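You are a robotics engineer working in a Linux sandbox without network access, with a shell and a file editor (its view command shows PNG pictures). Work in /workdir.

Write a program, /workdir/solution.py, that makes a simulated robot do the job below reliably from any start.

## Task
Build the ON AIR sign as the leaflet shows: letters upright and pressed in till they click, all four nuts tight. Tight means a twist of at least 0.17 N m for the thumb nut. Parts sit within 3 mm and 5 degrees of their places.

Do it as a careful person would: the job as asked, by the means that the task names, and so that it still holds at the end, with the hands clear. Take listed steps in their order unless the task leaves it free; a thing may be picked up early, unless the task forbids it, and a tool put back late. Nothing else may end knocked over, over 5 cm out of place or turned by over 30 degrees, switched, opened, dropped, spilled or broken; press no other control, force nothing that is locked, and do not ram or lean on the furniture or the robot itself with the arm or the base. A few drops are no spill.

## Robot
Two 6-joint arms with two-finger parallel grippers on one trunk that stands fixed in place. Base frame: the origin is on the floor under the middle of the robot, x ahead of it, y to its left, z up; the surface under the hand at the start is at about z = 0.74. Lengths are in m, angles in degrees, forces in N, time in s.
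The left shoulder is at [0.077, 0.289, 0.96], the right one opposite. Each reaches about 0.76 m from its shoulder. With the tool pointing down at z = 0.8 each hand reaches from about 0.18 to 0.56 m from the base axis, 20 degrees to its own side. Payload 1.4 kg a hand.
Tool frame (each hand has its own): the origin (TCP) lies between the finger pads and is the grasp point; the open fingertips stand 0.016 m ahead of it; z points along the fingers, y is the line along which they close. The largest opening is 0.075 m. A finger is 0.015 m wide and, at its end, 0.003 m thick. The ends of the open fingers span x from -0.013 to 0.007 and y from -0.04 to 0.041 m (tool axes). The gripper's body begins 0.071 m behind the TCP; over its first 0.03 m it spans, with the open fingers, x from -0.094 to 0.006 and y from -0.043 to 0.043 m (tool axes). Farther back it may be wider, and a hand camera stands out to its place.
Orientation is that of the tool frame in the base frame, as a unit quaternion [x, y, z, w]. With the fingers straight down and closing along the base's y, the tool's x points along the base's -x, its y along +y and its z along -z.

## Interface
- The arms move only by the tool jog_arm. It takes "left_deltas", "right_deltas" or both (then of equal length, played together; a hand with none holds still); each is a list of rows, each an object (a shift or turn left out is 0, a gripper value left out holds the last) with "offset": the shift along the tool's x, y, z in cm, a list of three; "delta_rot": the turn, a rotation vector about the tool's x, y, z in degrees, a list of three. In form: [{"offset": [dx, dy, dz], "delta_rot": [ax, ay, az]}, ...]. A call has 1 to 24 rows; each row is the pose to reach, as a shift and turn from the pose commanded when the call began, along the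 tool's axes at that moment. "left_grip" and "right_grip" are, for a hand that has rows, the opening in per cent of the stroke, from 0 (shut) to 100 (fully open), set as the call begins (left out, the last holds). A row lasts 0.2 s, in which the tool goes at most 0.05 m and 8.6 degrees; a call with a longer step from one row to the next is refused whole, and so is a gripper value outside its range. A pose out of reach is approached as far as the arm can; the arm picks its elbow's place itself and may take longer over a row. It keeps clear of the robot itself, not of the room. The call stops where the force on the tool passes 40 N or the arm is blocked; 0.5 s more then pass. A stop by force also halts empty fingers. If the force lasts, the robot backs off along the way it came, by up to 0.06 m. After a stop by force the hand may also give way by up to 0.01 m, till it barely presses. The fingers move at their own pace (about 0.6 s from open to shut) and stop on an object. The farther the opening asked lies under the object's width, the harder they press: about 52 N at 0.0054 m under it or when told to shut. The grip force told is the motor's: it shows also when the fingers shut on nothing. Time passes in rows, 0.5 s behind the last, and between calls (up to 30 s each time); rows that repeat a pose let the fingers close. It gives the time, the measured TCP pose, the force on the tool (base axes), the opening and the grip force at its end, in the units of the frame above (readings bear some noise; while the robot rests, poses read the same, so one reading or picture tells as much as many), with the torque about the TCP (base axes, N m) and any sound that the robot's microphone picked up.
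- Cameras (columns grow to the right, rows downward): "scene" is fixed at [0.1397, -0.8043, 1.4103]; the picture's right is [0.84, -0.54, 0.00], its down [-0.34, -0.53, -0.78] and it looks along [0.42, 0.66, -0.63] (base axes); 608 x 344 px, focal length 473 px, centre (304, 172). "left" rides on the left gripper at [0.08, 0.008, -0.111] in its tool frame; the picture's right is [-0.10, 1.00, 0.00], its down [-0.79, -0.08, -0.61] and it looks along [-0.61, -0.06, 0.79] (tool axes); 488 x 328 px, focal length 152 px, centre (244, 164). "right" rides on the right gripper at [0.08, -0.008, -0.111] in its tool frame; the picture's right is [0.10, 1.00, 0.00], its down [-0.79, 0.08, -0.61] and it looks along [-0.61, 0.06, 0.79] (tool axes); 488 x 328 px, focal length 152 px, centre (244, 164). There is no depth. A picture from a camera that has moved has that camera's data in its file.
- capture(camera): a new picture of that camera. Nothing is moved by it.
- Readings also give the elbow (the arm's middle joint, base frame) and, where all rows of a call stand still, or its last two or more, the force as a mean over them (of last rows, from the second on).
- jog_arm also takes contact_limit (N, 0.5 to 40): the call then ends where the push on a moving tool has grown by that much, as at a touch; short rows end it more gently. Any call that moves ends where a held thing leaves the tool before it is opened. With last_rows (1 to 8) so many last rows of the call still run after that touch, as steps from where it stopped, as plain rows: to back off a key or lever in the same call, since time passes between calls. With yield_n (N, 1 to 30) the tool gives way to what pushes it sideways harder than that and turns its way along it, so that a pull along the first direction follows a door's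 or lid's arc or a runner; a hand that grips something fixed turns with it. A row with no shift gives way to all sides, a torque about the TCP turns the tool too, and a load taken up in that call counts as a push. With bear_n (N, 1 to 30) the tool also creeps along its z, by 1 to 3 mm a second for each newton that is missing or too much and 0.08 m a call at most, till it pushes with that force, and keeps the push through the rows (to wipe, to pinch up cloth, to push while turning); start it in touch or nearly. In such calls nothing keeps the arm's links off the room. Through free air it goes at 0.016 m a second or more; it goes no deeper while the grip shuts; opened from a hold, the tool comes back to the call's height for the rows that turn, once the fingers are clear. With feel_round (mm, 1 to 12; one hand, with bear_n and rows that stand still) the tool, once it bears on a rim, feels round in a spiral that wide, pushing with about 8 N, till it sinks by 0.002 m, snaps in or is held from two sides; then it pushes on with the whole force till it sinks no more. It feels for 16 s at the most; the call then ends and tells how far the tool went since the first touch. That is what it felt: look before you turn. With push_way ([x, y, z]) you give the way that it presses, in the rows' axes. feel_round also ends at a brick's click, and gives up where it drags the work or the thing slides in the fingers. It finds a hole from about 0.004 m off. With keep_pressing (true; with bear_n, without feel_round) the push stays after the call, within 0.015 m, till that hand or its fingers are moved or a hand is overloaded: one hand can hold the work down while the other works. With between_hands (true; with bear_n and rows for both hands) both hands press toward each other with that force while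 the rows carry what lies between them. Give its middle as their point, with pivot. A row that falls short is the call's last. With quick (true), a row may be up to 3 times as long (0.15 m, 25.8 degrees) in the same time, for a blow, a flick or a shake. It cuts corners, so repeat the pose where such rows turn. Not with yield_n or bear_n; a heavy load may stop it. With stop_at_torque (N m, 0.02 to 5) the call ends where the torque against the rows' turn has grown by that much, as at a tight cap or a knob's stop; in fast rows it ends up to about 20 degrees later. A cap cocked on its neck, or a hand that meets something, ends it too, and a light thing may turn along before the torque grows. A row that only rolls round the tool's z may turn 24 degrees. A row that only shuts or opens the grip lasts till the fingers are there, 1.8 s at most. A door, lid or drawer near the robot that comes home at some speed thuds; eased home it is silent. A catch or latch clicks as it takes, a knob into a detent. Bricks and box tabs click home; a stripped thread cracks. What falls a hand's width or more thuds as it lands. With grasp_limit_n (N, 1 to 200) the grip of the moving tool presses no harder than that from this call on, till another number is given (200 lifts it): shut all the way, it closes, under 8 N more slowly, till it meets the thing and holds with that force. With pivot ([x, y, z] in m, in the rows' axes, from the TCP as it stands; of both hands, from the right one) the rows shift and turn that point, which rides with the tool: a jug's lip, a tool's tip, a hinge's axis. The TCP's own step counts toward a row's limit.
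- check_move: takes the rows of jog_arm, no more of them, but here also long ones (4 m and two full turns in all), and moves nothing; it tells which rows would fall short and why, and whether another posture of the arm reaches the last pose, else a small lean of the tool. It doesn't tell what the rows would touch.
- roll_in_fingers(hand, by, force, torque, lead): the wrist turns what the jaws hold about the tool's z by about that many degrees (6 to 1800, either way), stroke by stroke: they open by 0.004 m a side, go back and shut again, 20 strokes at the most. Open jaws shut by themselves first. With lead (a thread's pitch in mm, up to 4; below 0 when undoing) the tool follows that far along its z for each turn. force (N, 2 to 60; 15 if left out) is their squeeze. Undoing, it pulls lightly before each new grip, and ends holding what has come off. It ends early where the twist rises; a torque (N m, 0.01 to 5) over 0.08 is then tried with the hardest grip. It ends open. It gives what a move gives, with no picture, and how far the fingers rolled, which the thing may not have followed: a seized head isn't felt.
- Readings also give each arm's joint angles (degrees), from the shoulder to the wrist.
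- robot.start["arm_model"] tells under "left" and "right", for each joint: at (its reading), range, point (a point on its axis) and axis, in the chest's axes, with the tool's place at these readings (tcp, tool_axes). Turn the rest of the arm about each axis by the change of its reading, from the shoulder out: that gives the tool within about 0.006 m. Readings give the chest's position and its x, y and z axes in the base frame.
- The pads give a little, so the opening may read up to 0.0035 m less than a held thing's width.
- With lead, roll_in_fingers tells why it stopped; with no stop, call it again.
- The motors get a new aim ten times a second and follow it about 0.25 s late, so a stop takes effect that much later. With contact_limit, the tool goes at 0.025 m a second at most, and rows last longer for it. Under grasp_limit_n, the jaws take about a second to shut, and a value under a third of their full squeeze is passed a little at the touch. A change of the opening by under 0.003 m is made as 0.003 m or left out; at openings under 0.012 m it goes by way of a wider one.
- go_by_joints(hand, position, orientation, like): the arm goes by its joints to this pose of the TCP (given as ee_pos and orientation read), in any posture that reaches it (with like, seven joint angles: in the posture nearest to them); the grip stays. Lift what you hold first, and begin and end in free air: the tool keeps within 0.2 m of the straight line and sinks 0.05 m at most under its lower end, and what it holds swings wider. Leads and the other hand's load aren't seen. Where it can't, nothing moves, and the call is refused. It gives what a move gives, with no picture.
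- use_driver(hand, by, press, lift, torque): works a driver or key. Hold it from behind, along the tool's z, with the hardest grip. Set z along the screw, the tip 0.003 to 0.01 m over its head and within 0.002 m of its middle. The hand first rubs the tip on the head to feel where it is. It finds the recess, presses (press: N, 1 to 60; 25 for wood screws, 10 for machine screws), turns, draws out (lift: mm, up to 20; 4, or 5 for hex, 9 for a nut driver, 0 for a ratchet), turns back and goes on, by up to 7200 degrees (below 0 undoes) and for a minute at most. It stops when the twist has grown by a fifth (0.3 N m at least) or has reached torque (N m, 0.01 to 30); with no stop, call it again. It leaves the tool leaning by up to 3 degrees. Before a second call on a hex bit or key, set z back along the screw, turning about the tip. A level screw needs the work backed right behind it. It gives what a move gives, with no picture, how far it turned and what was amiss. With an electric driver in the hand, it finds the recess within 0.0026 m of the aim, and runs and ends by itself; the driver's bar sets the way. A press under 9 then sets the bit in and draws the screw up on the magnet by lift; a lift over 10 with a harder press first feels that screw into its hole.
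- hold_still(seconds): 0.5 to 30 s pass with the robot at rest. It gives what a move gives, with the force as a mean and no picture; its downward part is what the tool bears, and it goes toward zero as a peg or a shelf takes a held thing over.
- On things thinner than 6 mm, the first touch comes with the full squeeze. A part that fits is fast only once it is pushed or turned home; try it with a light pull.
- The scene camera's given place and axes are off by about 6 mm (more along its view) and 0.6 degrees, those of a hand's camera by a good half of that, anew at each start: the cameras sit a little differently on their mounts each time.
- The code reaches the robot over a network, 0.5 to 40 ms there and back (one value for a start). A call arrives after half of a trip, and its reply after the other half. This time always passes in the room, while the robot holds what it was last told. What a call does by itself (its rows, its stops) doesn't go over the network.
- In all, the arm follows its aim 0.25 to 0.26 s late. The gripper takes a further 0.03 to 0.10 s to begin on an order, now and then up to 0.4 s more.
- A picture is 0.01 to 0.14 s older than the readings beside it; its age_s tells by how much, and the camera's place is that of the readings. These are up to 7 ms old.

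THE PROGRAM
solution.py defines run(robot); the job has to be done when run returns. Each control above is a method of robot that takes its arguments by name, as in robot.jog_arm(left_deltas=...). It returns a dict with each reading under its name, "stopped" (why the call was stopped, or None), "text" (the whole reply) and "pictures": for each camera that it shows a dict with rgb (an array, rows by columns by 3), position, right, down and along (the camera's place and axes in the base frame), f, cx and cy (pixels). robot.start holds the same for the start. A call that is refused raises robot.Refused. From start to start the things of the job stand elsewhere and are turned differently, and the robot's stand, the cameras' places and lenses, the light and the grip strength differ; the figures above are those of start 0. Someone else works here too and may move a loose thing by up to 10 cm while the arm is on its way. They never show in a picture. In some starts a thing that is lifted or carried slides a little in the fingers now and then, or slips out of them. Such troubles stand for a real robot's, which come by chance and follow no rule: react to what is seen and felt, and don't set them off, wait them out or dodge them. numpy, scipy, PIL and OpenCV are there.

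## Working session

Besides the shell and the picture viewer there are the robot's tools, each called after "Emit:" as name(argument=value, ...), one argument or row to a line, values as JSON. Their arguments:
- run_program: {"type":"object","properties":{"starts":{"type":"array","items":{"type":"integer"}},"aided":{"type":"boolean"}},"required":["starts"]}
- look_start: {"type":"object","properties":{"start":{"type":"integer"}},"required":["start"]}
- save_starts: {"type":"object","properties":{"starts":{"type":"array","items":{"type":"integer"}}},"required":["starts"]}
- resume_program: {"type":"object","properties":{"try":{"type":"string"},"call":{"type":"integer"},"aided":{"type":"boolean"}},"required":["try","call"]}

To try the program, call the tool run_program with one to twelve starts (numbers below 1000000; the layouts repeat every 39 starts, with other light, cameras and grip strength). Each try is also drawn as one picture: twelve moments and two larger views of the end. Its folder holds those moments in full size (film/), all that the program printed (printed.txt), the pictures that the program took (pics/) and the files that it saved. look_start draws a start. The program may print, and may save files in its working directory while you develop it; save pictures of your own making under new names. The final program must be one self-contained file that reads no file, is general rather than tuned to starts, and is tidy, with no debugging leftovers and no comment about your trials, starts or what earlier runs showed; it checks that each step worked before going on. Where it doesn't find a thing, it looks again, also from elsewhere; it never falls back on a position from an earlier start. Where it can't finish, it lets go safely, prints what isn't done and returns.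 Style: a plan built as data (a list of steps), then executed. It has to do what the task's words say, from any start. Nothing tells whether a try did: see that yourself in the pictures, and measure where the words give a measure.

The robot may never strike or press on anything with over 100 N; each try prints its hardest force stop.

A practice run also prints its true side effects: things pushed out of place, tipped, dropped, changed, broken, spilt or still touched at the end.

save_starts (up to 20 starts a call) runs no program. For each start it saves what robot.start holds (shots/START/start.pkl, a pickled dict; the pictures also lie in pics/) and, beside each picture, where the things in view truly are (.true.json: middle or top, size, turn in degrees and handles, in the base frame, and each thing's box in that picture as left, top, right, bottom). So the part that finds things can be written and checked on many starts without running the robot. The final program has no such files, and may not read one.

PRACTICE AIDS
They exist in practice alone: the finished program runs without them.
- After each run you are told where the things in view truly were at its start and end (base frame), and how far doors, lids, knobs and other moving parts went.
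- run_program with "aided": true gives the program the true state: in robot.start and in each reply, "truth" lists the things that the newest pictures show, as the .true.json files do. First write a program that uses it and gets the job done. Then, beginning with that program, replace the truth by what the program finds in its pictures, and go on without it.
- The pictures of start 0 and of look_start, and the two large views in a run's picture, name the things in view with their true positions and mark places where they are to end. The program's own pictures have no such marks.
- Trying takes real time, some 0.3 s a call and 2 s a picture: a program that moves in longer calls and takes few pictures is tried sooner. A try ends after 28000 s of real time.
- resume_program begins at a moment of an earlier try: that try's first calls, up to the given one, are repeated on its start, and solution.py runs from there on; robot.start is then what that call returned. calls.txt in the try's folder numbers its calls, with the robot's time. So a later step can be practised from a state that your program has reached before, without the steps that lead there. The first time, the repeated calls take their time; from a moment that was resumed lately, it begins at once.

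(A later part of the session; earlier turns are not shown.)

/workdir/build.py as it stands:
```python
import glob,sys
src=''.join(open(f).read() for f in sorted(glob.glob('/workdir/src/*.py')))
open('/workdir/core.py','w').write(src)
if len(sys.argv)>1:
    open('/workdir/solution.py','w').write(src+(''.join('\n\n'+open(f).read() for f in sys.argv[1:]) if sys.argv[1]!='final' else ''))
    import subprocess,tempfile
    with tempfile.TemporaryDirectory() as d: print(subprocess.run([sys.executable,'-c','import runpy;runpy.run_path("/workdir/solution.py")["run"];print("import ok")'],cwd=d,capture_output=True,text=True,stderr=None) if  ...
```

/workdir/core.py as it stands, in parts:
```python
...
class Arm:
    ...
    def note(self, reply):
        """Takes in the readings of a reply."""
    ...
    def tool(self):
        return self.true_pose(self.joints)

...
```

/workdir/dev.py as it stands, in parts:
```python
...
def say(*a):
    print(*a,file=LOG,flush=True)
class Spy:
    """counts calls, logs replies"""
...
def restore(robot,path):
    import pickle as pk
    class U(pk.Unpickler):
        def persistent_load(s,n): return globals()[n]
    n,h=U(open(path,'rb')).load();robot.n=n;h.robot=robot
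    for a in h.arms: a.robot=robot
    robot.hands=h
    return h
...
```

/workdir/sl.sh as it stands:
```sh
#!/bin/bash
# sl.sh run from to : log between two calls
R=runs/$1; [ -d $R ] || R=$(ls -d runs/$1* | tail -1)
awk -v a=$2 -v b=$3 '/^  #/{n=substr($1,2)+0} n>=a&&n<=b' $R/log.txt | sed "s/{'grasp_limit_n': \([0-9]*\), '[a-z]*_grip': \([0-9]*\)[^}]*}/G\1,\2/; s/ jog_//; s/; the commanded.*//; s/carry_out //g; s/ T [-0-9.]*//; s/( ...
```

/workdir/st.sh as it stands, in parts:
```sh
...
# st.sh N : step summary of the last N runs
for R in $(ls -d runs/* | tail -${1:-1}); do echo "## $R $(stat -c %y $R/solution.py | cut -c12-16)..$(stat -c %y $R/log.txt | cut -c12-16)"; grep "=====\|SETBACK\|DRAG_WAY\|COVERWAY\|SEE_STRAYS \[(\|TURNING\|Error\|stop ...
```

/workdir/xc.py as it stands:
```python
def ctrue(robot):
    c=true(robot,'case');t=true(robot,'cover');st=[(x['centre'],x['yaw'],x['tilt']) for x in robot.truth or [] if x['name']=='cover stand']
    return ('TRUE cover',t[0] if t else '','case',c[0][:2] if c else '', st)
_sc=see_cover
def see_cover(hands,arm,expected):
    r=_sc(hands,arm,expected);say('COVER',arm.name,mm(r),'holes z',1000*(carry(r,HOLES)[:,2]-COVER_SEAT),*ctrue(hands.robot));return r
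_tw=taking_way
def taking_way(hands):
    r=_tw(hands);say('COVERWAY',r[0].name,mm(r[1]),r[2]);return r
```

Emit:
run_program(
  starts=[5,8,14,15,1,4,10,13,17,22,27,28],
  aided=true,
)

```text
start 5: the program ran to its end; ended at 981 s after 624 calls; force stops 0; side effects: none; picture: runs/060_start5/film.png
truly, at the start (base frame, m): sign case middle [0.355, -0.085, 0.768], turned -87.0 degrees; spacer sleeve middle [0.185, -0.357, 0.75], turned -55.0 degrees; spacer sleeve middle [0.237, -0.344, 0.75], turned 5.0 degrees; spacer sleeve middle [0.19, -0.13, 0.75], turned 160.0 degrees; spacer sleeve middle [0.556, -0.248, 0.75], turned 165.0 degrees; clear cover middle [0.473, -0.083, 0.802], turned -89.0 degrees; red letter tile middle [0.215, -0.033, 0.749], turned -60.0 degrees; orange letter tile middle [0.536, 0.082, 0.749], turned 179.0 degrees; yellow letter tile middle [0.557, -0.107, 0.749], turned 3.0 degrees; green letter tile middle [0.313, 0.272, 0.749], turned 175.0 degrees; blue letter tile middle [0.22, 0.138, 0.749], turned -139.0 degrees; thumb nut middle [0.346, -0.352, 0.747], turned 165.0 degrees; thumb nut middle [0.369, -0.445, 0.747], turned -30.0 degrees; thumb nut middle [0.298, -0.353, 0.747], turned 9.0 degrees; thumb nut middle [0.48, -0.383, 0.747], turned -158.0 degrees; cover stand middle [0.473, -0.083, 0.752], turned -89.0 degrees
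truly, at the end (base frame, m): sign case middle [0.355, -0.085, 0.768], turned -87.0 degrees; spacer sleeve middle [0.328, -0.248, 0.771], turned -50.0 degrees; spacer sleeve middle [0.309, 0.074, 0.771], turned 78.0 degrees; spacer sleeve middle [0.4, -0.245, 0.771], turned 102.0 degrees; spacer sleeve middle [0.381, 0.079, 0.771], turned -159.0 degrees; clear cover middle [0.354, -0.085, 0.783], turned -86.0 degrees; red letter tile middle [0.348, 0.031, 0.766], turned -87.0 degrees; orange letter tile middle [0.351, -0.021, 0.766], turned 94.0 degrees; yellow letter tile middle [0.355, -0.097, 0.766], turned -87.0 degrees; green letter tile middle [0.358, -0.149, 0.766], turned -87.0 degrees; blue letter tile middle [0.361, -0.201, 0.766], turned -86.0 degrees; thumb nut middle [0.4, -0.245, 0.799], turned -163.0 degrees; thumb nut middle [0.328, -0.249, 0.799], turned 16.0 degrees; thumb nut middle [0.381, 0.079, 0.799], turned -4.0 degrees; thumb nut middle [0.309, 0.075, 0.799], turned -84.0 degrees; cover stand middle [0.472, -0.083, 0.752], turned -89.0 degrees
Setback (press in the letter N): the N cannot be taken so
The sign is built.

start 8: the program ran to its end; ended at 1302 s after 851 calls; force stops 0; side effects: none; picture: runs/060_start8/film.png
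truly, at the start (base frame, m): sign case middle [0.401, -0.079, 0.768], turned -90.0 degrees; spacer sleeve middle [0.51, -0.416, 0.75], turned -167.0 degrees; spacer sleeve middle [0.409, -0.298, 0.75], turned -166.0 degrees; spacer sleeve middle [0.584, -0.259, 0.75], turned 115.0 degrees; spacer sleeve middle [0.226, -0.041, 0.75], turned -143.0 degrees; clear cover middle [0.514, 0.013, 0.802], turned -86.0 degrees; red letter tile middle [0.558, 0.289, 0.749], turned 123.0 degrees; orange letter tile middle [0.341, 0.268, 0.749], turned -107.0 degrees; yellow letter tile middle [0.286, 0.015, 0.749], turned 87.0 degrees; green letter tile middle [0.592, 0.044, 0.749], turned 5.0 degrees; blue letter tile middle [0.422, 0.182, 0.749], turned 25.0 degrees; thumb nut middle [0.198, -0.112, 0.747], turned -124.0 degrees; thumb nut middle [0.327, -0.429, 0.747], turned -82.0 degrees; thumb nut middle [0.264, -0.262, 0.747], turned 53.0 degrees; thumb nut middle [0.278, -0.063, 0.747], turned 168.0 degrees; cover stand middle [0.514, 0.013, 0.752], turned -86.0 degrees
truly, at the end (base frame, m): sign case middle [0.401, -0.078, 0.768], turned -90.0 degrees; spacer sleeve middle [0.437, -0.241, 0.771], turned -157.0 degrees; spacer sleeve middle [0.365, 0.083, 0.771], turned 179.0 degrees; spacer sleeve middle [0.366, -0.241, 0.771], turned -142.0 degrees; spacer sleeve middle [0.437, 0.083, 0.771], turned 84.0 degrees; clear cover middle [0.4, -0.079, 0.783], turned -90.0 degrees; red letter tile middle [0.401, 0.038, 0.766], turned 90.0 degrees; orange letter tile middle [0.401, -0.014, 0.766], turned 91.0 degrees; yellow letter tile middle [0.401, -0.09, 0.766], turned -90.0 degrees; green letter tile middle [0.401, -0.142, 0.766], turned 90.0 degrees; blue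 letter tile middle [0.401, -0.194, 0.766], turned -89.0 degrees; thumb nut middle [0.365, -0.24, 0.799], turned -156.0 degrees; thumb nut middle [0.365, 0.084, 0.799], turned -96.0 degrees; thumb nut middle [0.437, -0.24, 0.799], turned 10.0 degrees; thumb nut middle [0.437, 0.084, 0.799], turned -162.0 degrees
Setback (press in the letter I): the I does not go onto its place
The sign is built.

start 14: the program ran to its end; ended at 1387 s after 813 calls; force stops 0; side effects: none; picture: runs/060_start14/film.png
truly, at the start (base frame, m): sign case middle [0.475, -0.104, 0.768], turned -91.0 degrees; spacer sleeve middle [0.537, -0.369, 0.75], turned 132.0 degrees; spacer sleeve middle [0.282, -0.218, 0.75], turned 167.0 degrees; spacer sleeve middle [0.661, -0.241, 0.75], turned 38.0 degrees; spacer sleeve middle [0.497, -0.369, 0.75], turned -68.0 degrees; clear cover middle [0.603, -0.027, 0.802], turned -80.0 degrees; red letter tile middle [0.477, 0.14, 0.749], turned 46.0 degrees; orange letter tile middle [0.445, 0.32, 0.749], turned 114.0 degrees; yellow letter tile middle [0.344, 0.104, 0.749], turned 110.0 degrees; green letter tile middle [0.311, 0.246, 0.749], turned -68.0 degrees; blue letter tile middle [0.309, -0.035, 0.749], turned -138.0 degrees; thumb nut middle [0.307, -0.415, 0.747], turned -80.0 degrees; thumb nut middle [0.675, -0.43, 0.747], turned 164.0 degrees; thumb nut middle [0.606, -0.477, 0.747], turned 127.0 degrees; thumb nut middle [0.368, -0.252, 0.747], turned -94.0 degrees
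truly, at the end (base frame, m): sign case middle [0.473, -0.103, 0.768], turned -90.0 degrees; spacer sleeve middle [0.437, -0.265, 0.771], turned 176.0 degrees; spacer sleeve middle [0.509, 0.06, 0.771], turned 53.0 degrees; spacer sleeve middle [0.436, 0.059, 0.771], turned -125.0 degrees; clear cover middle [0.474, -0.104, 0.783], turned -90.0 degrees; red letter tile middle [0.473, 0.013, 0.766], turned 90.0 degrees; orange letter tile middle [0.473, -0.039, 0.766], turned 90.0 degrees; yellow letter tile middle [0.473, -0.115, 0.766], turned -90.0 degrees; green letter tile middle [0.473, -0.167, 0.766], turned -90.0 degrees; blue letter tile middle [0.473, -0.219, 0.766], turned -90.0 degrees; thumb nut middle [0.437, 0.059, 0.799], turned -113.0 degrees; thumb nut middle [0.437, -0.265, 0.799], turned 178.0 degrees; thumb nut middle [0.509, -0.265, 0.799], turned -163.0 degrees; thumb nut middle [0.509, 0.059, 0.793], turned -162.0 degrees
Setback (press in the letter A): the A is not where it was
The sign is built.

start 15: the program ran to its end; ended at 920 s after 598 calls; force stops 0; side effects: none; picture: runs/060_start15/film.png
truly, at the start (base frame, m): sign case middle [0.42, -0.046, 0.768], turned -92.0 degrees; spacer sleeve middle [0.391, -0.383, 0.75], turned -162.0 degrees; spacer sleeve middle [0.456, -0.361, 0.75], turned -90.0 degrees; spacer sleeve middle [0.568, -0.231, 0.75], turned -179.0 degrees; spacer sleeve middle [0.528, -0.285, 0.75], turned 19.0 degrees; clear cover middle [0.546, 0.01, 0.802], turned -102.0 degrees; red letter tile middle [0.385, 0.354, 0.749], turned 69.0 degrees; orange letter tile middle [0.657, 0.22, 0.749], turned 161.0 degrees; yellow letter tile middle [0.266, 0.304, 0.749], turned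 77.0 degrees; green letter tile middle [0.521, 0.236, 0.749], turned -118.0 degrees; blue letter tile middle [0.292, 0.167, 0.749], turned -124.0 degrees; thumb nut middle [0.492, -0.45, 0.747], turned 101.0 degrees; thumb nut middle [0.226, -0.01, 0.747], turned 16.0 degrees; thumb nut middle [0.43, -0.306, 0.747], turned 11.0 degrees; thumb nut middle [0.259, -0.085, 0.747], turned 167.0 degrees; cover stand middle [0.546, 0.01, 0.752], turned -102.0 degrees
truly, at the end (base frame, m): sign case middle [0.42, -0.046, 0.768], turned -92.0 degrees; spacer sleeve middle [0.389, 0.117, 0.771], turned 146.0 degrees; spacer sleeve middle [0.449, -0.21, 0.771], turned -145.0 degrees; spacer sleeve middle [0.461, 0.114, 0.771], turned -54.0 degrees; spacer sleeve middle [0.378, -0.207, 0.771], turned -19.0 degrees; clear cover middle [0.419, -0.047, 0.783], turned -92.0 degrees; red letter tile middle [0.424, 0.07, 0.766], turned 88.0 degrees; orange letter tile middle [0.422, 0.018, 0.766], turned 88.0 degrees; yellow letter tile middle [0.419, -0.058, 0.766], turned -92.0 degrees; green letter tile middle [0.417, -0.11, 0.766], turned 88.0 degrees; blue letter tile middle [0.416, -0.162, 0.766], turned -92.0 degrees; thumb nut middle [0.378, -0.207, 0.799], turned 127.0 degrees; thumb nut middle [0.389, 0.117, 0.799], turned 33.0 degrees; thumb nut middle [0.45, -0.209, 0.799], turned 25.0 degrees; thumb nut middle [0.461, 0.114, 0.799], turned -146.0 degrees
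The sign is built.

start 1: the program ran to its end; ended at 1285 s after 751 calls; force stops 0; side effects: none; picture: runs/060_start1/film.png
truly, at the start (base frame, m): sign case middle [0.38, 0.078, 0.768], turned 91.0 degrees; spacer sleeve middle [0.544, -0.006, 0.75], turned -109.0 degrees; spacer sleeve middle [0.39, -0.141, 0.75], turned -105.0 degrees; spacer sleeve middle [0.685, -0.145, 0.75], turned -55.0 degrees; spacer sleeve middle [0.239, -0.2, 0.75], turned -16.0 degrees; clear cover middle [0.495, 0.132, 0.802], turned -86.0 degrees; red letter tile middle [0.364, 0.366, 0.749], turned 157.0 degrees; orange letter tile middle [0.475, 0.523, 0.749], turned 161.0 degrees; yellow letter tile middle [0.269, 0.441, 0.749], turned -160.0 degrees; green letter tile middle [0.6, 0.241, 0.749], turned 173.0 degrees; blue letter tile middle [0.58, 0.34, 0.749], turned 37.0 degrees; thumb nut middle [0.55, -0.052, 0.747], turned -68.0 degrees; thumb nut middle [0.296, -0.331, 0.747], turned -96.0 degrees; thumb nut middle [0.496, -0.161, 0.747], turned -159.0 degrees; thumb nut middle [0.389, -0.2, 0.747], turned -60.0 degrees; cover stand middle [0.495, 0.132, 0.752], turned -86.0 degrees
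truly, at the end (base frame, m): sign case middle [0.38, 0.078, 0.768], turned 91.0 degrees; spacer sleeve middle [0.553, 0.0, 0.748], turned -95.0 degrees; spacer sleeve middle [0.348, -0.085, 0.771], turned -111.0 degrees; spacer sleeve middle [0.419, -0.083, 0.771], turned 4.0 degrees; clear cover middle [0.495, 0.132, 0.802], turned -86.0 degrees; red letter tile middle [0.383, -0.038, 0.766], turned 91.0 degrees; orange letter tile middle [0.382, 0.014, 0.766], turned 91.0 degrees; yellow letter tile middle [0.38, 0.09, 0.766], turned 91.0 degrees; green letter tile middle [0.378, 0.142, 0.766], turned 91.0 degrees; blue letter tile middle [0.377, 0.194, 0.766], turned 91.0 degrees; thumb nut middle [0.55, -0.052, 0.747], turned -68.0 degrees; thumb nut middle [0.296, -0.331, 0.747], turned -96.0 degrees; thumb nut middle [0.496, -0.161, 0.747], turned -159.0 degrees; thumb nut middle [0.389, -0.2, 0.747], turned -60.0 degrees; cover stand middle [0.495, 0.132, 0.752], turned -86.0 degrees
Setback (put a sleeve on stud 4): nothing was felt where something should be
Setback (put a sleeve on stud 4): the sleeve is not where it was
Setback (put a sleeve on stud 4): no sleeve is to be seen
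Setback (put a sleeve on stud 4): no sleeve is to be seen
Setback (put a sleeve on stud 4): no sleeve is to be seen
Setback (put a sleeve on stud 4): no sleeve is to be seen
Setback (put a sleeve on stud 4): no sleeve is to be seen
Setback (put a sleeve on stud 4): no sleeve is to be seen
Not done: put a sleeve on stud 4; lay the cover over the studs; tighten a nut on stud 1; tighten a nut on stud 2; tighten a nut on stud 3; tighten a nut on stud 4

start 4: the program ran to its end; ended at 980 s after 627 calls; force stops 0; side effects: none; picture: runs/060_start4/film.png
truly, at the start (base frame, m): sign case middle [0.37, 0.048, 0.768], turned -90.0 degrees; spacer sleeve middle [0.57, -0.164, 0.75], turned -127.0 degrees; spacer sleeve middle [0.24, -0.082, 0.75], turned -135.0 degrees; spacer sleeve middle [0.554, -0.11, 0.75], turned 138.0 degrees; spacer sleeve middle [0.489, -0.334, 0.75], turned -36.0 degrees; clear cover middle [0.481, 0.023, 0.802], turned -88.0 degrees; red letter tile middle [0.284, 0.444, 0.749], turned 63.0 degrees; orange letter tile middle [0.226, 0.134, 0.749], turned -59.0 degrees; yellow letter tile middle [0.584, 0.132, 0.749], turned 50.0 degrees; green letter tile middle [0.401, 0.443, 0.749], turned -87.0 degrees; blue letter tile middle [0.274, 0.284, 0.749], turned 135.0 degrees; thumb nut middle [0.466, -0.208, 0.747], turned -131.0 degrees; thumb nut middle [0.609, -0.118, 0.747], turned -109.0 degrees; thumb nut middle [0.302, -0.238, 0.747], turned 102.0 degrees; thumb nut middle [0.388, -0.248, 0.747], turned 20.0 degrees; cover stand middle [0.481, 0.023, 0.752], turned -88.0 degrees
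truly, at the end (base frame, m): sign case middle [0.37, 0.048, 0.768], turned -90.0 degrees; spacer sleeve middle [0.335, -0.114, 0.771], turned -20.0 degrees; spacer sleeve middle [0.404, 0.21, 0.771], turned -156.0 degrees; spacer sleeve middle [0.333, 0.209, 0.771], turned -32.0 degrees; spacer sleeve middle [0.406, -0.114, 0.771], turned 54.0 degrees; clear cover middle [0.369, 0.049, 0.783], turned -90.0 degrees; red letter tile middle [0.369, 0.164, 0.766], turned -89.0 degrees; orange letter tile middle [0.369, 0.112, 0.766], turned -90.0 degrees; yellow letter tile middle [0.37, 0.036, 0.766], turned -89.0 degrees; green letter tile middle [0.37, -0.016, 0.766], turned 90.0 degrees; blue letter tile middle [0.371, -0.068, 0.766], turned -89.0 degrees; thumb nut middle [0.332, 0.21, 0.799], turned -28.0 degrees; thumb nut middle [0.404, 0.21, 0.799], turned 7.0 degrees; thumb nut middle [0.335, -0.114, 0.799], turned -179.0 degrees; thumb nut middle [0.407, -0.114, 0.799], turned 51.0 degrees
Setback (press in the letter O): the O is not where it was
The sign is built.

start 10: the program ran to its end; ended at 553 s after 311 calls; force stops 0; side effects: none; picture: runs/060_start10/film.png
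truly, at the start (base frame, m): sign case middle [0.461, 0.003, 0.768], turned -90.0 degrees; spacer sleeve middle [0.27, -0.216, 0.75], turned 38.0 degrees; spacer sleeve middle [0.307, -0.101, 0.75], turned 123.0 degrees; spacer sleeve middle [0.419, -0.367, 0.75], turned -140.0 degrees; spacer sleeve middle [0.329, -0.211, 0.75], turned -134.0 degrees; clear cover middle [0.565, 0.013, 0.802], turned -87.0 degrees; red letter tile middle [0.307, 0.221, 0.749], turned 64.0 degrees; orange letter tile middle [0.298, 0.357, 0.749], turned -18.0 degrees; yellow letter tile middle [0.785, 0.125, 0.749], turned 101.0 degrees; green letter tile middle [0.323, -0.002, 0.749], turned 140.0 degrees; blue letter tile middle [0.376, 0.449, 0.749], turned 40.0 degrees; thumb nut middle [0.63, -0.114, 0.747], turned -2.0 degrees; thumb nut middle [0.318, -0.266, 0.747], turned 125.0 degrees; thumb nut middle [0.513, -0.425, 0.747], turned -43.0 degrees; thumb nut middle [0.453, -0.268, 0.747], turned 10.0 degrees; cover stand middle [0.565, 0.013, 0.752], turned -87.0 degrees
truly, at the end (base frame, m): sign case middle [0.461, 0.003, 0.768], turned -90.0 degrees; spacer sleeve middle [0.27, -0.216, 0.75], turned 38.0 degrees; spacer sleeve middle [0.307, -0.101, 0.75], turned 123.0 degrees; spacer sleeve middle [0.419, -0.367, 0.75], turned -140.0 degrees; spacer sleeve middle [0.329, -0.211, 0.75], turned -134.0 degrees; clear cover middle [0.565, 0.013, 0.802], turned -87.0 degrees; red letter tile middle [0.461, 0.119, 0.766], turned -90.0 degrees; orange letter tile middle [0.461, 0.067, 0.766], turned -90.0 degrees; yellow letter tile middle [0.785, 0.125, 0.749], turned 101.0 degrees; green letter tile middle [0.323, -0.002, 0.749], turned 140.0 degrees; blue letter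 tile middle [0.376, 0.449, 0.749], turned 40.0 degrees; thumb nut middle [0.63, -0.114, 0.747], turned -2.0 degrees; thumb nut middle [0.318, -0.266, 0.747], turned 125.0 degrees; thumb nut middle [0.513, -0.425, 0.747], turned -43.0 degrees; thumb nut middle [0.453, -0.268, 0.747], turned 10.0 degrees
Setback (press in the letter A): no A can be reached
Setback (press in the letter A): no A can be reached
Setback (press in the letter A): no A can be reached
Setback (press in the letter A): no A can be reached
Setback (press in the letter A): no A can be reached
Setback (press in the letter A): no A can be reached
Setback (press in the letter A): no A can be reached
Setback (press in the letter A): no A can be reached
Not done: press in the letter A; press in the letter I; press in the letter R; put a sleeve on stud 1; put a sleeve on stud 2; put a sleeve on stud 3; put a sleeve on stud 4; lay the cover over the studs; tighten a nut on stud 1; tighten a nut on stud 2; tighten a nut on stud 3; tighten a nut on stud 4

start 13: the program ran to its end; ended at 860 s after 494 calls; force stops 0; side effects: none; picture: runs/060_start13/film.png
truly, at the start (base frame, m): sign case middle [0.521, -0.105, 0.768], turned -90.0 degrees; spacer sleeve middle [0.515, -0.525, 0.75], turned -71.0 degrees; spacer sleeve middle [0.362, -0.525, 0.75], turned -145.0 degrees; spacer sleeve middle [0.373, -0.162, 0.75], turned 170.0 degrees; spacer sleeve middle [0.416, -0.24, 0.75], turned 140.0 degrees; clear cover middle [0.634, -0.113, 0.802], turned -91.0 degrees; red letter tile middle [0.345, 0.118, 0.749], turned 7.0 degrees; orange letter tile middle [0.717, 0.037, 0.749], turned 107.0 degrees; yellow letter tile middle [0.405, -0.035, 0.749], turned -7.0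 degrees; green letter tile middle [0.43, 0.209, 0.749], turned 60.0 degrees; blue letter tile middle [0.526, 0.214, 0.749], turned -34.0 degrees; thumb nut middle [0.4, -0.337, 0.747], turned 6.0 degrees; thumb nut middle [0.547, -0.413, 0.747], turned -32.0 degrees; thumb nut middle [0.718, -0.06, 0.747], turned 52.0 degrees; thumb nut middle [0.414, -0.395, 0.747], turned -136.0 degrees; cover stand middle [0.634, -0.113, 0.752], turned -91.0 degrees
truly, at the end (base frame, m): sign case middle [0.514, -0.104, 0.768], turned -89.0 degrees; spacer sleeve middle [0.515, -0.525, 0.75], turned -71.0 degrees; spacer sleeve middle [0.362, -0.525, 0.75], turned -145.0 degrees; spacer sleeve middle [0.373, -0.162, 0.75], turned 170.0 degrees; spacer sleeve middle [0.416, -0.24, 0.75], turned 140.0 degrees; clear cover middle [0.634, -0.113, 0.802], turned -91.0 degrees; red letter tile middle [0.511, 0.012, 0.767], turned 91.0 degrees; orange letter tile middle [0.717, 0.037, 0.749], turned 107.0 degrees; yellow letter tile middle [0.405, -0.035, 0.749], turned -7.0 degrees; green letter tile middle [0.43, 0.209, 0.749], turned 60.0 degrees; blue letter tile middle [0.526, 0.214, 0.749], turned -34.0 degrees; thumb nut middle [0.4, -0.337, 0.747], turned 6.0 degrees; thumb nut middle [0.547, -0.413, 0.747], turned -32.0 degrees; thumb nut middle [0.718, -0.06, 0.747], turned 52.0 degrees; thumb nut middle [0.414, -0.395, 0.747], turned -136.0 degrees
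Setback (press in the letter O): the O is not where it was
Setback (press in the letter O): nothing was felt where something should be
Setback (press in the letter O): the fallen O cannot be taken
Setback (press in the letter O): the arm was stopped on its way
Setback (press in the letter O): the arm was stopped on its way down
Setback (press in the letter O): nothing was felt where something should be
Setback (press in the letter O): the O has not clicked
Setback (press in the letter O): the O is not in the fingers
Not done: press in the letter O; press in the letter N; press in the letter A; press in the letter I; press in the letter R; put a sleeve on stud 1; put a sleeve on stud 2; put a sleeve on stud 3; put a sleeve on stud 4; lay the cover over the studs; tighten a nut on stud 1; tighten a nut on stud 2; tighten a nut on stud 3; tighten a nut on stud 4

start 17: the program ran to its end; ended at 2043 s after 1186 calls; force stops 0; side effects: none; picture: runs/060_start17/film.png
truly, at the start (base frame, m): sign case middle [0.495, 0.093, 0.768], turned -90.0 degrees; spacer sleeve middle [0.392, -0.185, 0.75], turned 152.0 degrees; spacer sleeve middle [0.65, -0.136, 0.75], turned -118.0 degrees; spacer sleeve middle [0.491, -0.365, 0.75], turned -93.0 degrees; spacer sleeve middle [0.574, -0.18, 0.75], turned -125.0 degrees; clear cover middle [0.601, 0.101, 0.802], turned -87.0 degrees; red letter tile middle [0.358, 0.514, 0.749], turned 147.0 degrees; orange letter tile middle [0.566, 0.391, 0.749], turned 77.0 degrees; yellow letter tile middle [0.454, 0.359, 0.749], turned 89.0 degrees; green letter tile middle [0.718, 0.294, 0.749], turned 127.0 degrees; blue letter tile middle [0.363, 0.089, 0.749], turned 75.0 degrees; thumb nut middle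 [0.346, -0.162, 0.747], turned -146.0 degrees; thumb nut middle [0.358, -0.086, 0.747], turned 175.0 degrees; thumb nut middle [0.715, 0.121, 0.747], turned 95.0 degrees; thumb nut middle [0.496, -0.163, 0.747], turned -146.0 degrees; cover stand middle [0.601, 0.101, 0.752], turned -87.0 degrees
truly, at the end (base frame, m): sign case middle [0.495, 0.093, 0.768], turned -90.0 degrees; spacer sleeve middle [0.532, 0.256, 0.771], turned 166.0 degrees; spacer sleeve middle [0.53, -0.069, 0.771], turned -149.0 degrees; spacer sleeve middle [0.459, -0.069, 0.771], turned -18.0 degrees; clear cover middle [0.494, 0.092, 0.783], turned -90.0 degrees; red letter tile middle [0.495, 0.209, 0.766], turned 90.0 degrees; orange letter tile middle [0.495, 0.157, 0.766], turned -90.0 degrees; yellow letter tile middle [0.495, 0.081, 0.766], turned -89.0 degrees; green letter tile middle [0.495, 0.029, 0.766], turned -90.0 degrees; blue letter tile middle [0.495, -0.023, 0.766], turned -90.0 degrees; thumb nut middle [0.459, 0.255, 0.799], turned -84.0 degrees; thumb nut middle [0.531, 0.255, 0.799], turned -121.0 degrees; thumb nut middle [0.459, -0.069, 0.799], turned 64.0 degrees; thumb nut middle [0.531, -0.069, 0.793], turned 3.0 degrees
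Setback (find the case and the parts): the case is not to be seen
Setback (press in the letter O): the arm was stopped on its way
Setback (press in the letter I): nothing was felt where something should be
Setback (press in the letter I): nothing was felt where something should be
Setback (press in the letter I): nothing was felt where something should be
Setback (press in the letter I): nothing was felt where something should be
Setback (tighten a nut on stud 3): the arm was stopped on its way
Setback (tighten a nut on stud 4): nothing was felt where something should be
Setback (tighten a nut on stud 4): nothing was felt where something should be
Setback (tighten a nut on stud 4): no nut is to be seen
The sign is built.

start 22: the program ran to its end; ended at 1148 s after 732 calls; force stops 0; side effects: none; picture: runs/060_start22/film.png
truly, at the start (base frame, m): sign case middle [0.397, 0.036, 0.768], turned -86.0 degrees; spacer sleeve middle [0.602, -0.304, 0.75], turned -89.0 degrees; spacer sleeve middle [0.252, -0.259, 0.75], turned 53.0 degrees; spacer sleeve middle [0.3, -0.093, 0.75], turned 154.0 degrees; spacer sleeve middle [0.28, -0.148, 0.75], turned -146.0 degrees; clear cover middle [0.518, -0.011, 0.802], turned -90.0 degrees; red letter tile middle [0.621, 0.295, 0.749], turned -157.0 degrees; orange letter tile middle [0.672, 0.088, 0.749], turned 162.0 degrees; yellow letter tile middle [0.489, 0.426, 0.749], turned 98.0 degrees; green letter tile middle [0.332, 0.42, 0.749], turned -160.0 degrees; blue letter tile middle [0.258, 0.098, 0.749], turned -22.0 degrees; thumb nut middle [0.321, -0.237, 0.747], turned -158.0 degrees; thumb nut middle [0.46, -0.251, 0.747], turned -138.0 degrees; thumb nut middle [0.575, -0.231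, 0.747], turned 92.0 degrees; thumb nut middle [0.587, -0.123, 0.747], turned -90.0 degrees; cover stand middle [0.518, -0.011, 0.752], turned -90.0 degrees
truly, at the end (base frame, m): sign case middle [0.397, 0.036, 0.768], turned -86.0 degrees; spacer sleeve middle [0.372, -0.127, 0.771], turned -71.0 degrees; spacer sleeve middle [0.443, -0.123, 0.771], turned 73.0 degrees; spacer sleeve middle [0.422, 0.2, 0.771], turned -130.0 degrees; spacer sleeve middle [0.352, 0.195, 0.771], turned 172.0 degrees; clear cover middle [0.397, 0.035, 0.783], turned -87.0 degrees; red letter tile middle [0.39, 0.152, 0.766], turned 93.0 degrees; orange letter tile middle [0.393, 0.1, 0.766], turned 93.0 degrees; yellow letter tile middle [0.398, 0.024, 0.766], turned -86.0 degrees; green letter tile middle [0.401, -0.027, 0.766], turned 93.0 degrees; blue letter tile middle [0.404, -0.079, 0.766], turned -87.0 degrees; thumb nut middle [0.351, 0.196, 0.799], turned -66.0 degrees; thumb nut middle [0.443, -0.123, 0.799], turned -125.0 degrees; thumb nut middle [0.371, -0.128, 0.799], turned 13.0 degrees; thumb nut middle [0.423, 0.2, 0.799], turned -19.0 degrees
Setback (press in the letter N): nothing was felt where something should be
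Setback (press in the letter N): nothing was felt where something should be
Setback (tighten a nut on stud 1): the nut is not where it was
The sign is built.

start 27: the program ran to its end; ended at 968 s after 614 calls; force stops 0; side effects: none; picture: runs/060_start27/film.png
truly, at the start (base frame, m): sign case middle [0.367, -0.071, 0.768], turned -90.0 degrees; spacer sleeve middle [0.515, -0.233, 0.75], turned 10.0 degrees; spacer sleeve middle [0.304, -0.287, 0.75], turned -121.0 degrees; spacer sleeve middle [0.4, -0.428, 0.75], turned 0.0 degrees; spacer sleeve middle [0.268, -0.34, 0.75], turned 142.0 degrees; clear cover middle [0.499, -0.012, 0.802], turned -88.0 degrees; red letter tile middle [0.378, 0.413, 0.749], turned 106.0 degrees; orange letter tile middle [0.578, 0.12, 0.749], turned -12.0 degrees; yellow letter tile middle [0.403, 0.277, 0.749], turned 89.0 degrees; green letter tile middle [0.24, 0.181, 0.749], turned -24.0 degrees; blue letter tile middle [0.314, 0.315, 0.749], turned -2.0 degrees; thumb nut middle [0.246, -0.238, 0.747], turned -124.0 degrees; thumb nut middle [0.345, -0.369, 0.747], turned 157.0 degrees; thumb nut middle [0.504, -0.486, 0.747], turned -121.0 degrees; thumb nut middle [0.4, -0.348, 0.747], turned 10.0 degrees; cover stand middle [0.499, -0.012, 0.752], turned -88.0 degrees
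truly, at the end (base frame, m): sign case middle [0.367, -0.071, 0.768], turned -90.0 degrees; spacer sleeve middle [0.33, -0.232, 0.771], turned 54.0 degrees; spacer sleeve middle [0.331, 0.091, 0.771], turned -121.0 degrees; spacer sleeve middle [0.404, 0.091, 0.771], turned 85.0 degrees; spacer sleeve middle [0.403, -0.234, 0.771], turned 172.0 degrees; clear cover middle [0.366, -0.07, 0.783], turned -90.0 degrees; red letter tile middle [0.368, 0.045, 0.766], turned 90.0 degrees; orange letter tile middle [0.367, -0.007, 0.766], turned -90.0 degrees; yellow letter tile middle [0.367, -0.083, 0.766], turned -90.0 degrees; green letter tile middle [0.367, -0.135, 0.766], turned 90.0 degrees; blue letter tile middle [0.366, -0.187, 0.766], turned -90.0 degrees; thumb nut middle [0.33, -0.233, 0.799], turned 145.0 degrees; thumb nut middle [0.404, 0.09, 0.799], turned 108.0 degrees; thumb nut middle [0.402, -0.234, 0.799], turned -14.0 degrees; thumb nut middle [0.332, 0.091, 0.799], turned 7.0 degrees
Setback (press in the letter A): the A is not where it was
The sign is built.

start 28: the program ran to its end; ended at 1050 s after 691 calls; force stops 0; side effects: none; picture: runs/060_start28/film.png
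truly, at the start (base frame, m): sign case middle [0.397, -0.146, 0.768], turned -94.0 degrees; spacer sleeve middle [0.573, -0.192, 0.75], turned 96.0 degrees; spacer sleeve middle [0.569, -0.521, 0.75], turned 85.0 degrees; spacer sleeve middle [0.3, -0.196, 0.75], turned -26.0 degrees; spacer sleeve middle [0.454, -0.402, 0.75], turned 69.0 degrees; clear cover middle [0.531, -0.041, 0.802], turned -89.0 degrees; red letter tile middle [0.249, 0.222, 0.749], turned -89.0 degrees; orange letter tile middle [0.254, -0.107, 0.749], turned -7.0 degrees; yellow letter tile middle [0.278, 0.03, 0.749], turned -99.0 degrees; green letter tile middle [0.431, 0.118, 0.749], turned -56.0 degrees; blue letter tile middle [0.257, 0.112, 0.749], turned 27.0 degrees; thumb nut middle [0.589, -0.265, 0.747], turned -9.0 degrees; thumb nut middle [0.501, -0.306, 0.747], turned -178.0 degrees; thumb nut middle [0.303, -0.396, 0.747], turned -122.0 degrees; thumb nut middle [0.241, -0.395, 0.747], turned 42.0 degrees; cover stand middle [0.531, -0.041, 0.752], turned -89.0 degrees
truly, at the end (base frame, m): sign case middle [0.397, -0.145, 0.768], turned -94.0 degrees; spacer sleeve middle [0.35, -0.304, 0.771], turned 155.0 degrees; spacer sleeve middle [0.421, -0.309, 0.771], turned 108.0 degrees; spacer sleeve middle [0.373, 0.019, 0.771], turned -34.0 degrees; spacer sleeve middle [0.444, 0.013, 0.771], turned -147.0 degrees; clear cover middle [0.397, -0.144, 0.783], turned -94.0 degrees; red letter tile middle [0.406, -0.03, 0.766], turned 86.0 degrees; orange letter tile middle [0.402, -0.082, 0.766], turned 86.0 degrees; yellow letter tile middle [0.396, -0.157, 0.766], turned -94.0 degrees; green letter tile middle [0.393, -0.209, 0.766], turned 86.0 degrees; blue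 letter tile middle [0.389, -0.261, 0.766], turned -94.0 degrees; thumb nut middle [0.35, -0.304, 0.799], turned -18.0 degrees; thumb nut middle [0.445, 0.014, 0.799], turned 119.0 degrees; thumb nut middle [0.373, 0.019, 0.799], turned -51.0 degrees; thumb nut middle [0.422, -0.31, 0.799], turned 99.0 degrees
Setback (put a sleeve on stud 2): the sleeve is not where it was
Setback (put a sleeve on stud 4): no sleeve is to be seen
The sign is built.
```

```bash
cd /workdir
grep -n "SETBACK\|=====" runs/060_start13/log.txt | cut -c1-150; ./sl.sh 060_start13 40 135 180 | grep -v "^ALIGHT\|RECOVERED" | awk '/RECOV|CHECKPOINT r/{skip=1} /SEE_STRAYS/{skip=0} !skip' | head -90
```

```text
1:=====STEP 0 find the case and the parts cpu 0 real 0 sim 0.0
43:=====STEP 1 press in the letter O cpu 26 real 158 sim 62.2
52:SETBACK the O is not where it was < fit_letter fetch g pick find
146:SETBACK nothing was felt where something should be < carry_out fit_letter press_letter g touch
193:SETBACK the fallen O cannot be taken < carry_out fit_letter fetch salvage cheapest
254:SETBACK the arm was stopped on its way < salvage set_aside put_down travel go
319:SETBACK the arm was stopped on its way down < g touch g alight go
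474:SETBACK nothing was felt where something should be < carry_out fit_letter press_letter g touch
666:SETBACK the O has not clicked < run run carry_out carry_out fit_letter
724:SETBACK the O is not in the fingers < g take g look gauge
 #40 62.2 r n=12 [ 259.9 -420.4 926.6] F [0.1, -0.3, -0.4] w 0.075 
=====STEP 1 press in the letter O cpu 26 real 158 sim 62.2
CHECKPOINT s1 40
 #41 84.1 l n=1 G200,80 [274.4 421.6 927.9] F [0.01, 0.22, -0.23] w 0.0601 
 #42 87.6 l n=15 [343.2 116. 806. ] F [-0.36, -0.17, 0.52] w 0.0601 
(pic 19) LOOK case [ 0.86 0.19 -0.25 -0.37] 
 #44 90.6 l n=7 [345.1 63. 860.5] F [-1.22, 1.11, -0.37] w 0.0601 
(pic 20) LOOK case [ 1.02 0.01 -0.5 -0.35] 
SETBACK the O is not where it was < fit_letter fetch g pick find
SEE_STRAYS [] 
 #73 144.1 l n=15 [340.8 20.7 808.7] F [-0.87, 0.77, -0.03] w 0.0601 
(pic 33) LOOK case [ 0.5 -0.65 -0.2 -0.17] 
 #75 146.1 l n=3 [335.8 25.7 777.2] F [-0.6, 1.7, 1.6] w 0.0601 
 #76 147.6 l n=5 [334.9 26.5 763.7] F [-0.13, 0.52, 0.73] w 0.0601 
 #77 148.7 l n=3 [338.9 19.8 781.9] F [-0.3, 0.2, -0.5] w 0.0601 
 #78 150.6 l n=7 [339.3 20.5 767.5] F [0.07, -0.11, 0.53] w 0.0601 
 #79 152.5 l n=7 [339.2 20.6 759.8] F [0.02, 0.86, 5.43] w 0.0601 
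TOUCH left None h 0.1 toolxy [-1.16 0.84] yaw 0.0 rock 0.5 elbow 110 
 #80 153.6 l n=3 [338.2 21.8 783.5] F [-0.4, 0.7, -1.5] w 0.0601 
 #81 155.6 l n=7 [338.4 21.1 768.3] F [0.32, -0.08, 1.04] w 0.0601 
 #82 156.9 l n=1 G35,0 [338.6 21.6 767.6] F [0.26, -0.63, 0.52] w 0.041 
(pic 34) LOOK case [-1.46 0.74 0.15 0.07] held O [ 5.62 -0.12 24.96] in case [-130. -182.8 0.93] lean 0.5 true [-133.82 -180.66 0. ] 0 
TAKE ('left', 'O', 17, array([350.64, 33.14, 741.3 ]), 'lean 0') 
PICK ('left', 'O', 17, 0.042, array([ 0.12, -1.29, -0. , 0.39, 0.29, 0.08])) 
 #84 161.3 l n=19 [518.3 3.4 808.1] F [-3.29, 2.33, 0.0] w 0.041 
(pic 35) LOOK case [-0.58 0.77 -0.26 0.15] held O [ 6.19 -0.11 24.37] in case [-112.84 -2.45 41.16] lean 1.0 true [-112.02 -0.74 39. ] 1 
 #86 162.6 l n=3 [518.6 7.9 806.5] F [4.2, -2.7, -0.5] w 0.041 
 #87 164.3 l n=6 [518.9 7.1 795.9] F [-3.32, 2.16, -0.09] w 0.041 
 #88 166.2 l n=7 [522.8 5.8 789.5] F [-1.95, 1.34, 1.41] w 0.041 
 #89 168.1 l n=7 [523.6 3.5 788.9] F [-3.13, 2.24, 1.51] w 0.041 
 #90 170.2 l n=8 [523.8 3.5 788.5] F [-0.97, 0.37, 4.4] w 0.041 
TOUCH left O h -0.1 toolxy [-2.78 -3.02] yaw 0.2 rock -1.5 elbow 36 
 #91 171.4 l n=3 [519.9 7.8 794. ] F [1.9, -1.7, -1.2] w 0.041 
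(pic 36) LOOK case [-0.12 0.74 0.81 0.11] held O [ 6.15 -0.18 24.36] in case [-117.8 -0.12 25.92] lean 1.0 true [-116.99 1.55 24. ] 1 
 #93 172.8 l n=4 [519. 7.7 804.7] F [2.9, -2.4, -0.9] w 0.041 
 #94 174.7 l n=7 [519.6 5.5 795.8] F [-3.13, 2.02, -0.33] w 0.041 
 #95 176.9 l n=8 [521.3 6.4 785.8] F [-2.82, 1.98, 0.73] w 0.041 
TOUCH left O h -4.2 toolxy [-0.35 0.79] yaw -0.2 rock -1.5 elbow 42 
LOWER [-0.96 0.85 0.22 -0.49 0.11 0.38] 
 #96 177.8 l n=1 G200,62 [521.8 6.3 785.8] F [-1.22, 0.59, 0.03] w 0.0471 
 #97 179.3 l n=5 [523.1 6.5 816. ] F [-0.6, -0.1, -1.2] w 0.0471 
 #98 180.7 l n=1 G200,0 [522.6 6.8 815.8] F [3.01, -1.93, -0.39] w 0.0 
 #99 183.6 l n=12 [516.2 8.4 812.3] F [3.44, -1.92, -0.56] w 0.0 
(pic 37) LOOK case [0.03 0.93 0.5 0.15] 
 #101 184.8 l n=3 [520.4 6.2 817.9] F [1.9, -2.3, -0.4] w 0.0 
 #102 186.7 l n=7 [520.5 6.2 807.4] F [-2.39, 1.15, 0.04] w 0.0 
 #103 187.8 l n=3 [517.2 8.5 811.2] F [2.0, -0.5, -0.3] w 0.0 
 #104 189.8 l n=7 [518.8 7.9 801.9] F [-3.5, 1.51, 0.32] w 0.0 
 #105 191.5 l n=6 [520.6 6.6 792.9] F [-2.38, 1.08, -0.01] w 0.0 
 #106 193.0 l n=5 [520.4 6.5 791.7] F [-2.48, 1.35, 1.0] w 0.0 
 #107 194.9 l n=7 [521.4 5.5 791. ] F [-3.52, 1.33, 1.29] w 0.0 
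SETBACK nothing was felt where something should be < fit_letter press_letter g touch
SEE_STRAYS [('O', array([535.91, 16.62, 753.26]), 'lean 4')] 
```

```bash
cd /workdir; sed -n 630,667p runs/060_start13/log.txt | sed "s/{'grasp_limit_n': \([0-9]*\), '[a-z]*_grip': \([0-9]*\)[^}]*}/G\1,\2/; s/ jog_//; s/; the commanded.*//; s/ T [-0-9.]*//; s/([0-9.]*s)//" | tr -s ' ' | cut -c1-260; sed -n '252,253p;317,318p' runs/060_start13/log.txt | cut -c1-400; grep -B3 "SETBACK the arm was stopped" runs/060_start17/log.txt | cut -c1-400
```

```text
 #427 744.8 l n=7 [521.2 9.9 785.9] F [-2.58, 2.2, 2.1] w 0.0511 
 #428 747.1 l n=9 [522.5 9.3 786. ] F [-0.82, 0.8, 3.26] w 0.0511 
TOUCH left O h -0.0 toolxy [-1.37 3.78] yaw -0.0 rock -1.8 elbow 25 
 #429 748.2 l n=3 [520.4 9.8 801.3] F [3.4, -1.8, -0.8] w 0.0511 
 #430 capture 129
LOOK case [ 0.07 -0.01 -0.36 -0.01] held O [ 2.28 -0.28 22.35] in case [-118.54 4.96 37.36] lean 2.4 true [-119.87 6.37 34. ] 2 
 #431 749.5 l n=3 [510.2 9.8 802.1] F [1.6, -1.5, 0.1] w 0.0511 
 #432 751.4 l n=7 [512.5 9. 793.2] F [-2.38, 1.7, 0.06] w 0.0511 
ALIGHT (True, array([0.61, 1.29])) 
 #433 753.3 l n=7 [514.4 7.4 785.7] F [-3.51, 2.46, 1.22] w 0.0511 
 #434 755.2 l n=7 [516.3 7. 782.1] F [-1.1, 0.8, 1.99] w 0.0511 
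TOUCH left O h -3.6 toolxy [-1.17 3.24] yaw 0.1 rock -1.8 elbow 33 
LOWER [-0.29 -0.11 0.05 -0.27 0.13 -0.15] 
 #435 756.1 l n=1 G200,76 [517.4 6.1 781.4] F [-0.78, 0.83, 2.14] w 0.0571 
 #436 757.7 l n=5 [509.5 11.1 809.9] F [4.1, -3.1, 0.2] w 0.0571 
 #437 759.0 l n=1 G200,0 [507.6 11.8 811.2] F [0.5, -0.17, -0.34] w 0.0 
 #438 760.8 l n=6 [512.6 2.8 815.6] F [3.1, -2.14, -0.38] w 0.0 
 #439 capture 130
LOOK case [-0.3 0.07 0.8 0.04] 
 #440 762.0 l n=3 [512.2 3.8 818.2] F [2.9, -1.4, 0.4] w 0.0 
 #441 763.9 l n=7 [512.8 3.2 808.5] F [-2.24, 1.88, 0.4] w 0.0 
 #442 765.0 l n=3 [509.8 3.4 813.5] F [-2.5, 1.9, -0.6] w 0.0 
 #443 766.9 l n=7 [513.1 2.7 804.2] F [-1.85, 1.39, 0.21] w 0.0 
ALIGHT (True, array([0.74, 0.12])) 
 #444 768.9 l n=7 [513.7 2.8 795. ] F [-2.85, 2.26, 0.67] w 0.0 
 #445 770.4 l n=5 [513. 1.8 794.8] F [-2.59, 2.04, 1.99] w 0.0 
 #446 772.3 l n=7 [513.6 2.1 794.5] F [-2.83, 2.23, 2.62] w 0.0 
TOUCH left None h -3.2 toolxy [-0.49 0.66] yaw -0.0 rock -1.8 elbow 44 
 #447 773.4 l n=3 [512.3 1.3 792.5] F [0.43, -0.38, 9.33] w 0.0 
 #448 774.7 l n=3 [511.4 1.8 790.4] F [0.83, -0.11, 13.06] w 0.0 
 #449 775.8 l n=3 [510.8 1.1 789.8] F [1.18, -0.52, 16.79] w 0.0 
 #450 777.0 l n=3 [509.6 1.5 788.4] F [0.71, -0.05, 20.02] w 0.0 
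 #451 778.1 l n=3 [507.6 1.8 786.1] F [1.53, -0.14, 23.63] w 0.0 
 #452 779.3 l n=3 [515.9 1. 794.7] F [0.15, 1.33, 26.87] w 0.0 stopped in row 3 (left hand): the arm was blocked (hand on something outside)
 #453 780.3 l n=2 [515.4 0.1 795.2] F [5.1, -2.3, 4.2] w 0.0 
 #454 781.8 l n=5 [507.8 4. 815.1] F [-0.8, 0.1, -0.9] w 0.0 
SETBACK the O has not clicked < run run carry_out carry_out fit_letter
CHECKPOINT r454 454
TAKE ('left', 'O', 25, array([527.85,  21.6 , 761.25]), 'lean 2') (2.8s)
  #176 327.3 jog_ l n=14  [403.9  46.5 783.1] F [0.4, -0.9, 0.5] w 0.0111 T 0.0 stopped in row 14 (left hand): the held thing left the tool; the commanded pose is now the measured one
  #217 capture 80
LOOK held O [-0.84  0.1  24.68] in case [-115.62   -5.43   21.75] lean 0.6 true [-114.04   -3.94   21.  ] 1 (0.5s)
TAKE ('left', 'O', 5, array([360.65, 512.18, 742.56]), 'lean 0') (5.6s)
PICK ('left', 'O', 5, 0.042, array([ 0.02,  1.97, -0.1 ,  0.  ,  0.1 ,  0.04])) (20.5s)
  #88 149.1 jog_ l n=18  [495.8 211.2 805.9] F [1.5, -0.1, 0.6] w 0.0172 T 0.0 stopped in row 18 (left hand): the held thing left the tool; the commanded pose is now the measured one
SETBACK the arm was stopped on its way < fit_letter g lower travel go
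--
TAKE ('right', 'nut', 0, array([ 496.98, -166.14,  739.6 ]), 'lean 0') (2.7s)
PICK ('right', 'nut', 0, 0.0246, array([ 0.96,  0.17,  0.07,  0.  ,  0.  , -0.  ])) (9.7s)
  #811 1334.6 jog_ r n=23  [ 513.3 -131.3  832. ] F [1.4, 0.8, 0.5] w 0.0 T -0.02 stopped in row 14 (right hand): the held thing left the tool; the commanded pose is now the measured one
SETBACK the arm was stopped on its way < fit_nut g lower travel go
```

```bash
cd /workdir; cat > z45.py <<'EOF'
import glob,re,numpy as np,sys
for R in sorted(sum([glob.glob('runs/'+p) for p in sys.argv[1:]],[])):
    o=[];prev=0
    for l in open(R+'/log.txt'):
        m=re.match(r'  #(\d+) \S+ jog_ (\w) n=\d+ .*?\[ *([-\d.]+) +([-\d.]+) +([-\d.]+) *\] F \[(\S+), (\S+), (\S+)\] w (\S+)',l)
        if not m: continue
        r=np.hypot(float(m[3])-60,float(m[4])-(300 if m[2]=='l' else -300))-20;F=float(m[8])
        if 'snap' in l or 'click' in l or 'blocked' in l: o.append('%s%.0f-%.0f@%.0f'%('BLOCK#'+m[1]+' ' if 'blocked' in l else '',prev,F,r))
        prev=F
    print(R[5:],' '.join(o))
EOF
python3 z45.py '059*' '060*'; ./sl.sh 059_start7 297 306 200
```

```text
059_start11 12-17@413 16-21@387 16-19@328 20-24@292 16-20@259
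059_start14 16-20@486
059_start15 21-24@408 18-20@461 17-20@413 21-24@386 25-27@362
059_start2 19-22@395 16-19@382 16-19@332 12-16@308 13-15@288
059_start5 16-19@375 20-23@392 BLOCK#202 -2-1@246 22-25@347 22-25@317 17-20@299
059_start7 19-21@385 16-17@406 20-23@445 15-19@453 BLOCK#305 30-32@415 10-13@425
059_start8 18-22@420 21-25@429 21-25@384 17-20@356 17-20@339
059_start9 23-27@452 18-21@421 10-13@385 16-21@367 17-20@354
060_start1 16-19@397 15-16@412 18-19@362 19-23@334 20-24@314
060_start10 24-28@419 13-18@445
060_start13 BLOCK#452 24-27@525
060_start14 17-19@484 17-21@474 19-24@437 21-24@418 16-19@404
060_start15 25-29@409 17-22@437 21-23@415 25-28@385 24-27@363
060_start17 16-20@425 19-23@438 21-24@471 22-27@493 12-14@497
060_start22 21-25@342 17-21@368 13-18@415 21-24@420 25-27@389
060_start27 24-28@380 13-18@410 17-21@359 24-28@330 14-16@309
060_start28 13-17@419 22-25@384 15-17@345 15-20@326 16-20@314
060_start4 15-19@323 20-23@348 20-25@394 15-20@406 15-20@373
060_start5 17-20@373 19-23@394 18-22@346 23-26@320 17-20@298
060_start8 16-19@421 23-27@428 21-24@383 16-20@360 15-19@337
 #297 462.5 r n=9 [437.7 -69.1 792.9] F [1.26, 0.69, 6.45] w 0.0 
TOUCH right None h 1.9 toolxy [1.22 0.46] yaw -0.4 rock 1.8 elbow 66 
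 #298 463.7 r n=3 [438.1 -70.5 792.1] F [-0.95, -0.51, 7.73] w 0.0 
 #299 464.8 r n=3 [438.6 -71. 791.2] F [0.5, 0.3, 12.53] w 0.0 
 #300 465.9 r n=3 [437.9 -70.4 790.3] F [-0.53, -0.3, 16.02] w 0.0 
 #301 467.0 r n=3 [437.8 -70.3 789.6] F [-1.13, -0.7, 19.47] w 0.0 
 #302 468.2 r n=3 [437.9 -70.5 788.7] F [0.92, 0.86, 24.29] w 0.0 
 #303 469.3 r n=3 [437.4 -71.4 787.6] F [-0.21, -0.01, 26.67] w 0.0 
 #304 470.4 r n=3 [436.3 -72.8 785.4] F [0.13, 0.48, 30.02] w 0.0 
 #305 471.8 r n=3 [431.5 -74. 793.2] F [-0.65, 0.52, 32.44] w 0.0 stopped in row 3 (right hand): the arm was blocked (hand on something outside)
 #306 472.8 r n=2 [432.4 -73. 793.1] F [-2.4, -2.8, 2.3] w 0.0 
```

```bash
cd /workdir; cat > x1.py <<'EOF'
def run(robot):
    robot=Spy(robot);h=restore(robot,'/workdir/runs/060_start13/ck/130.pkl');arm=h.arms[0];arm.note(robot.start)
    way=list(arm.tool[:3,:3].T@(0,0,-1))
    for k in range(2):
        r=arm.note(robot.jog_arm(left_deltas=[{}]*24,bear_n=30,push_way=way,keep_pressing=True));say(r['text'][:1500],arm.joints)
EOF
python3 build.py dev.py xc.py xr.py x1.py
```

```text
import ok
```

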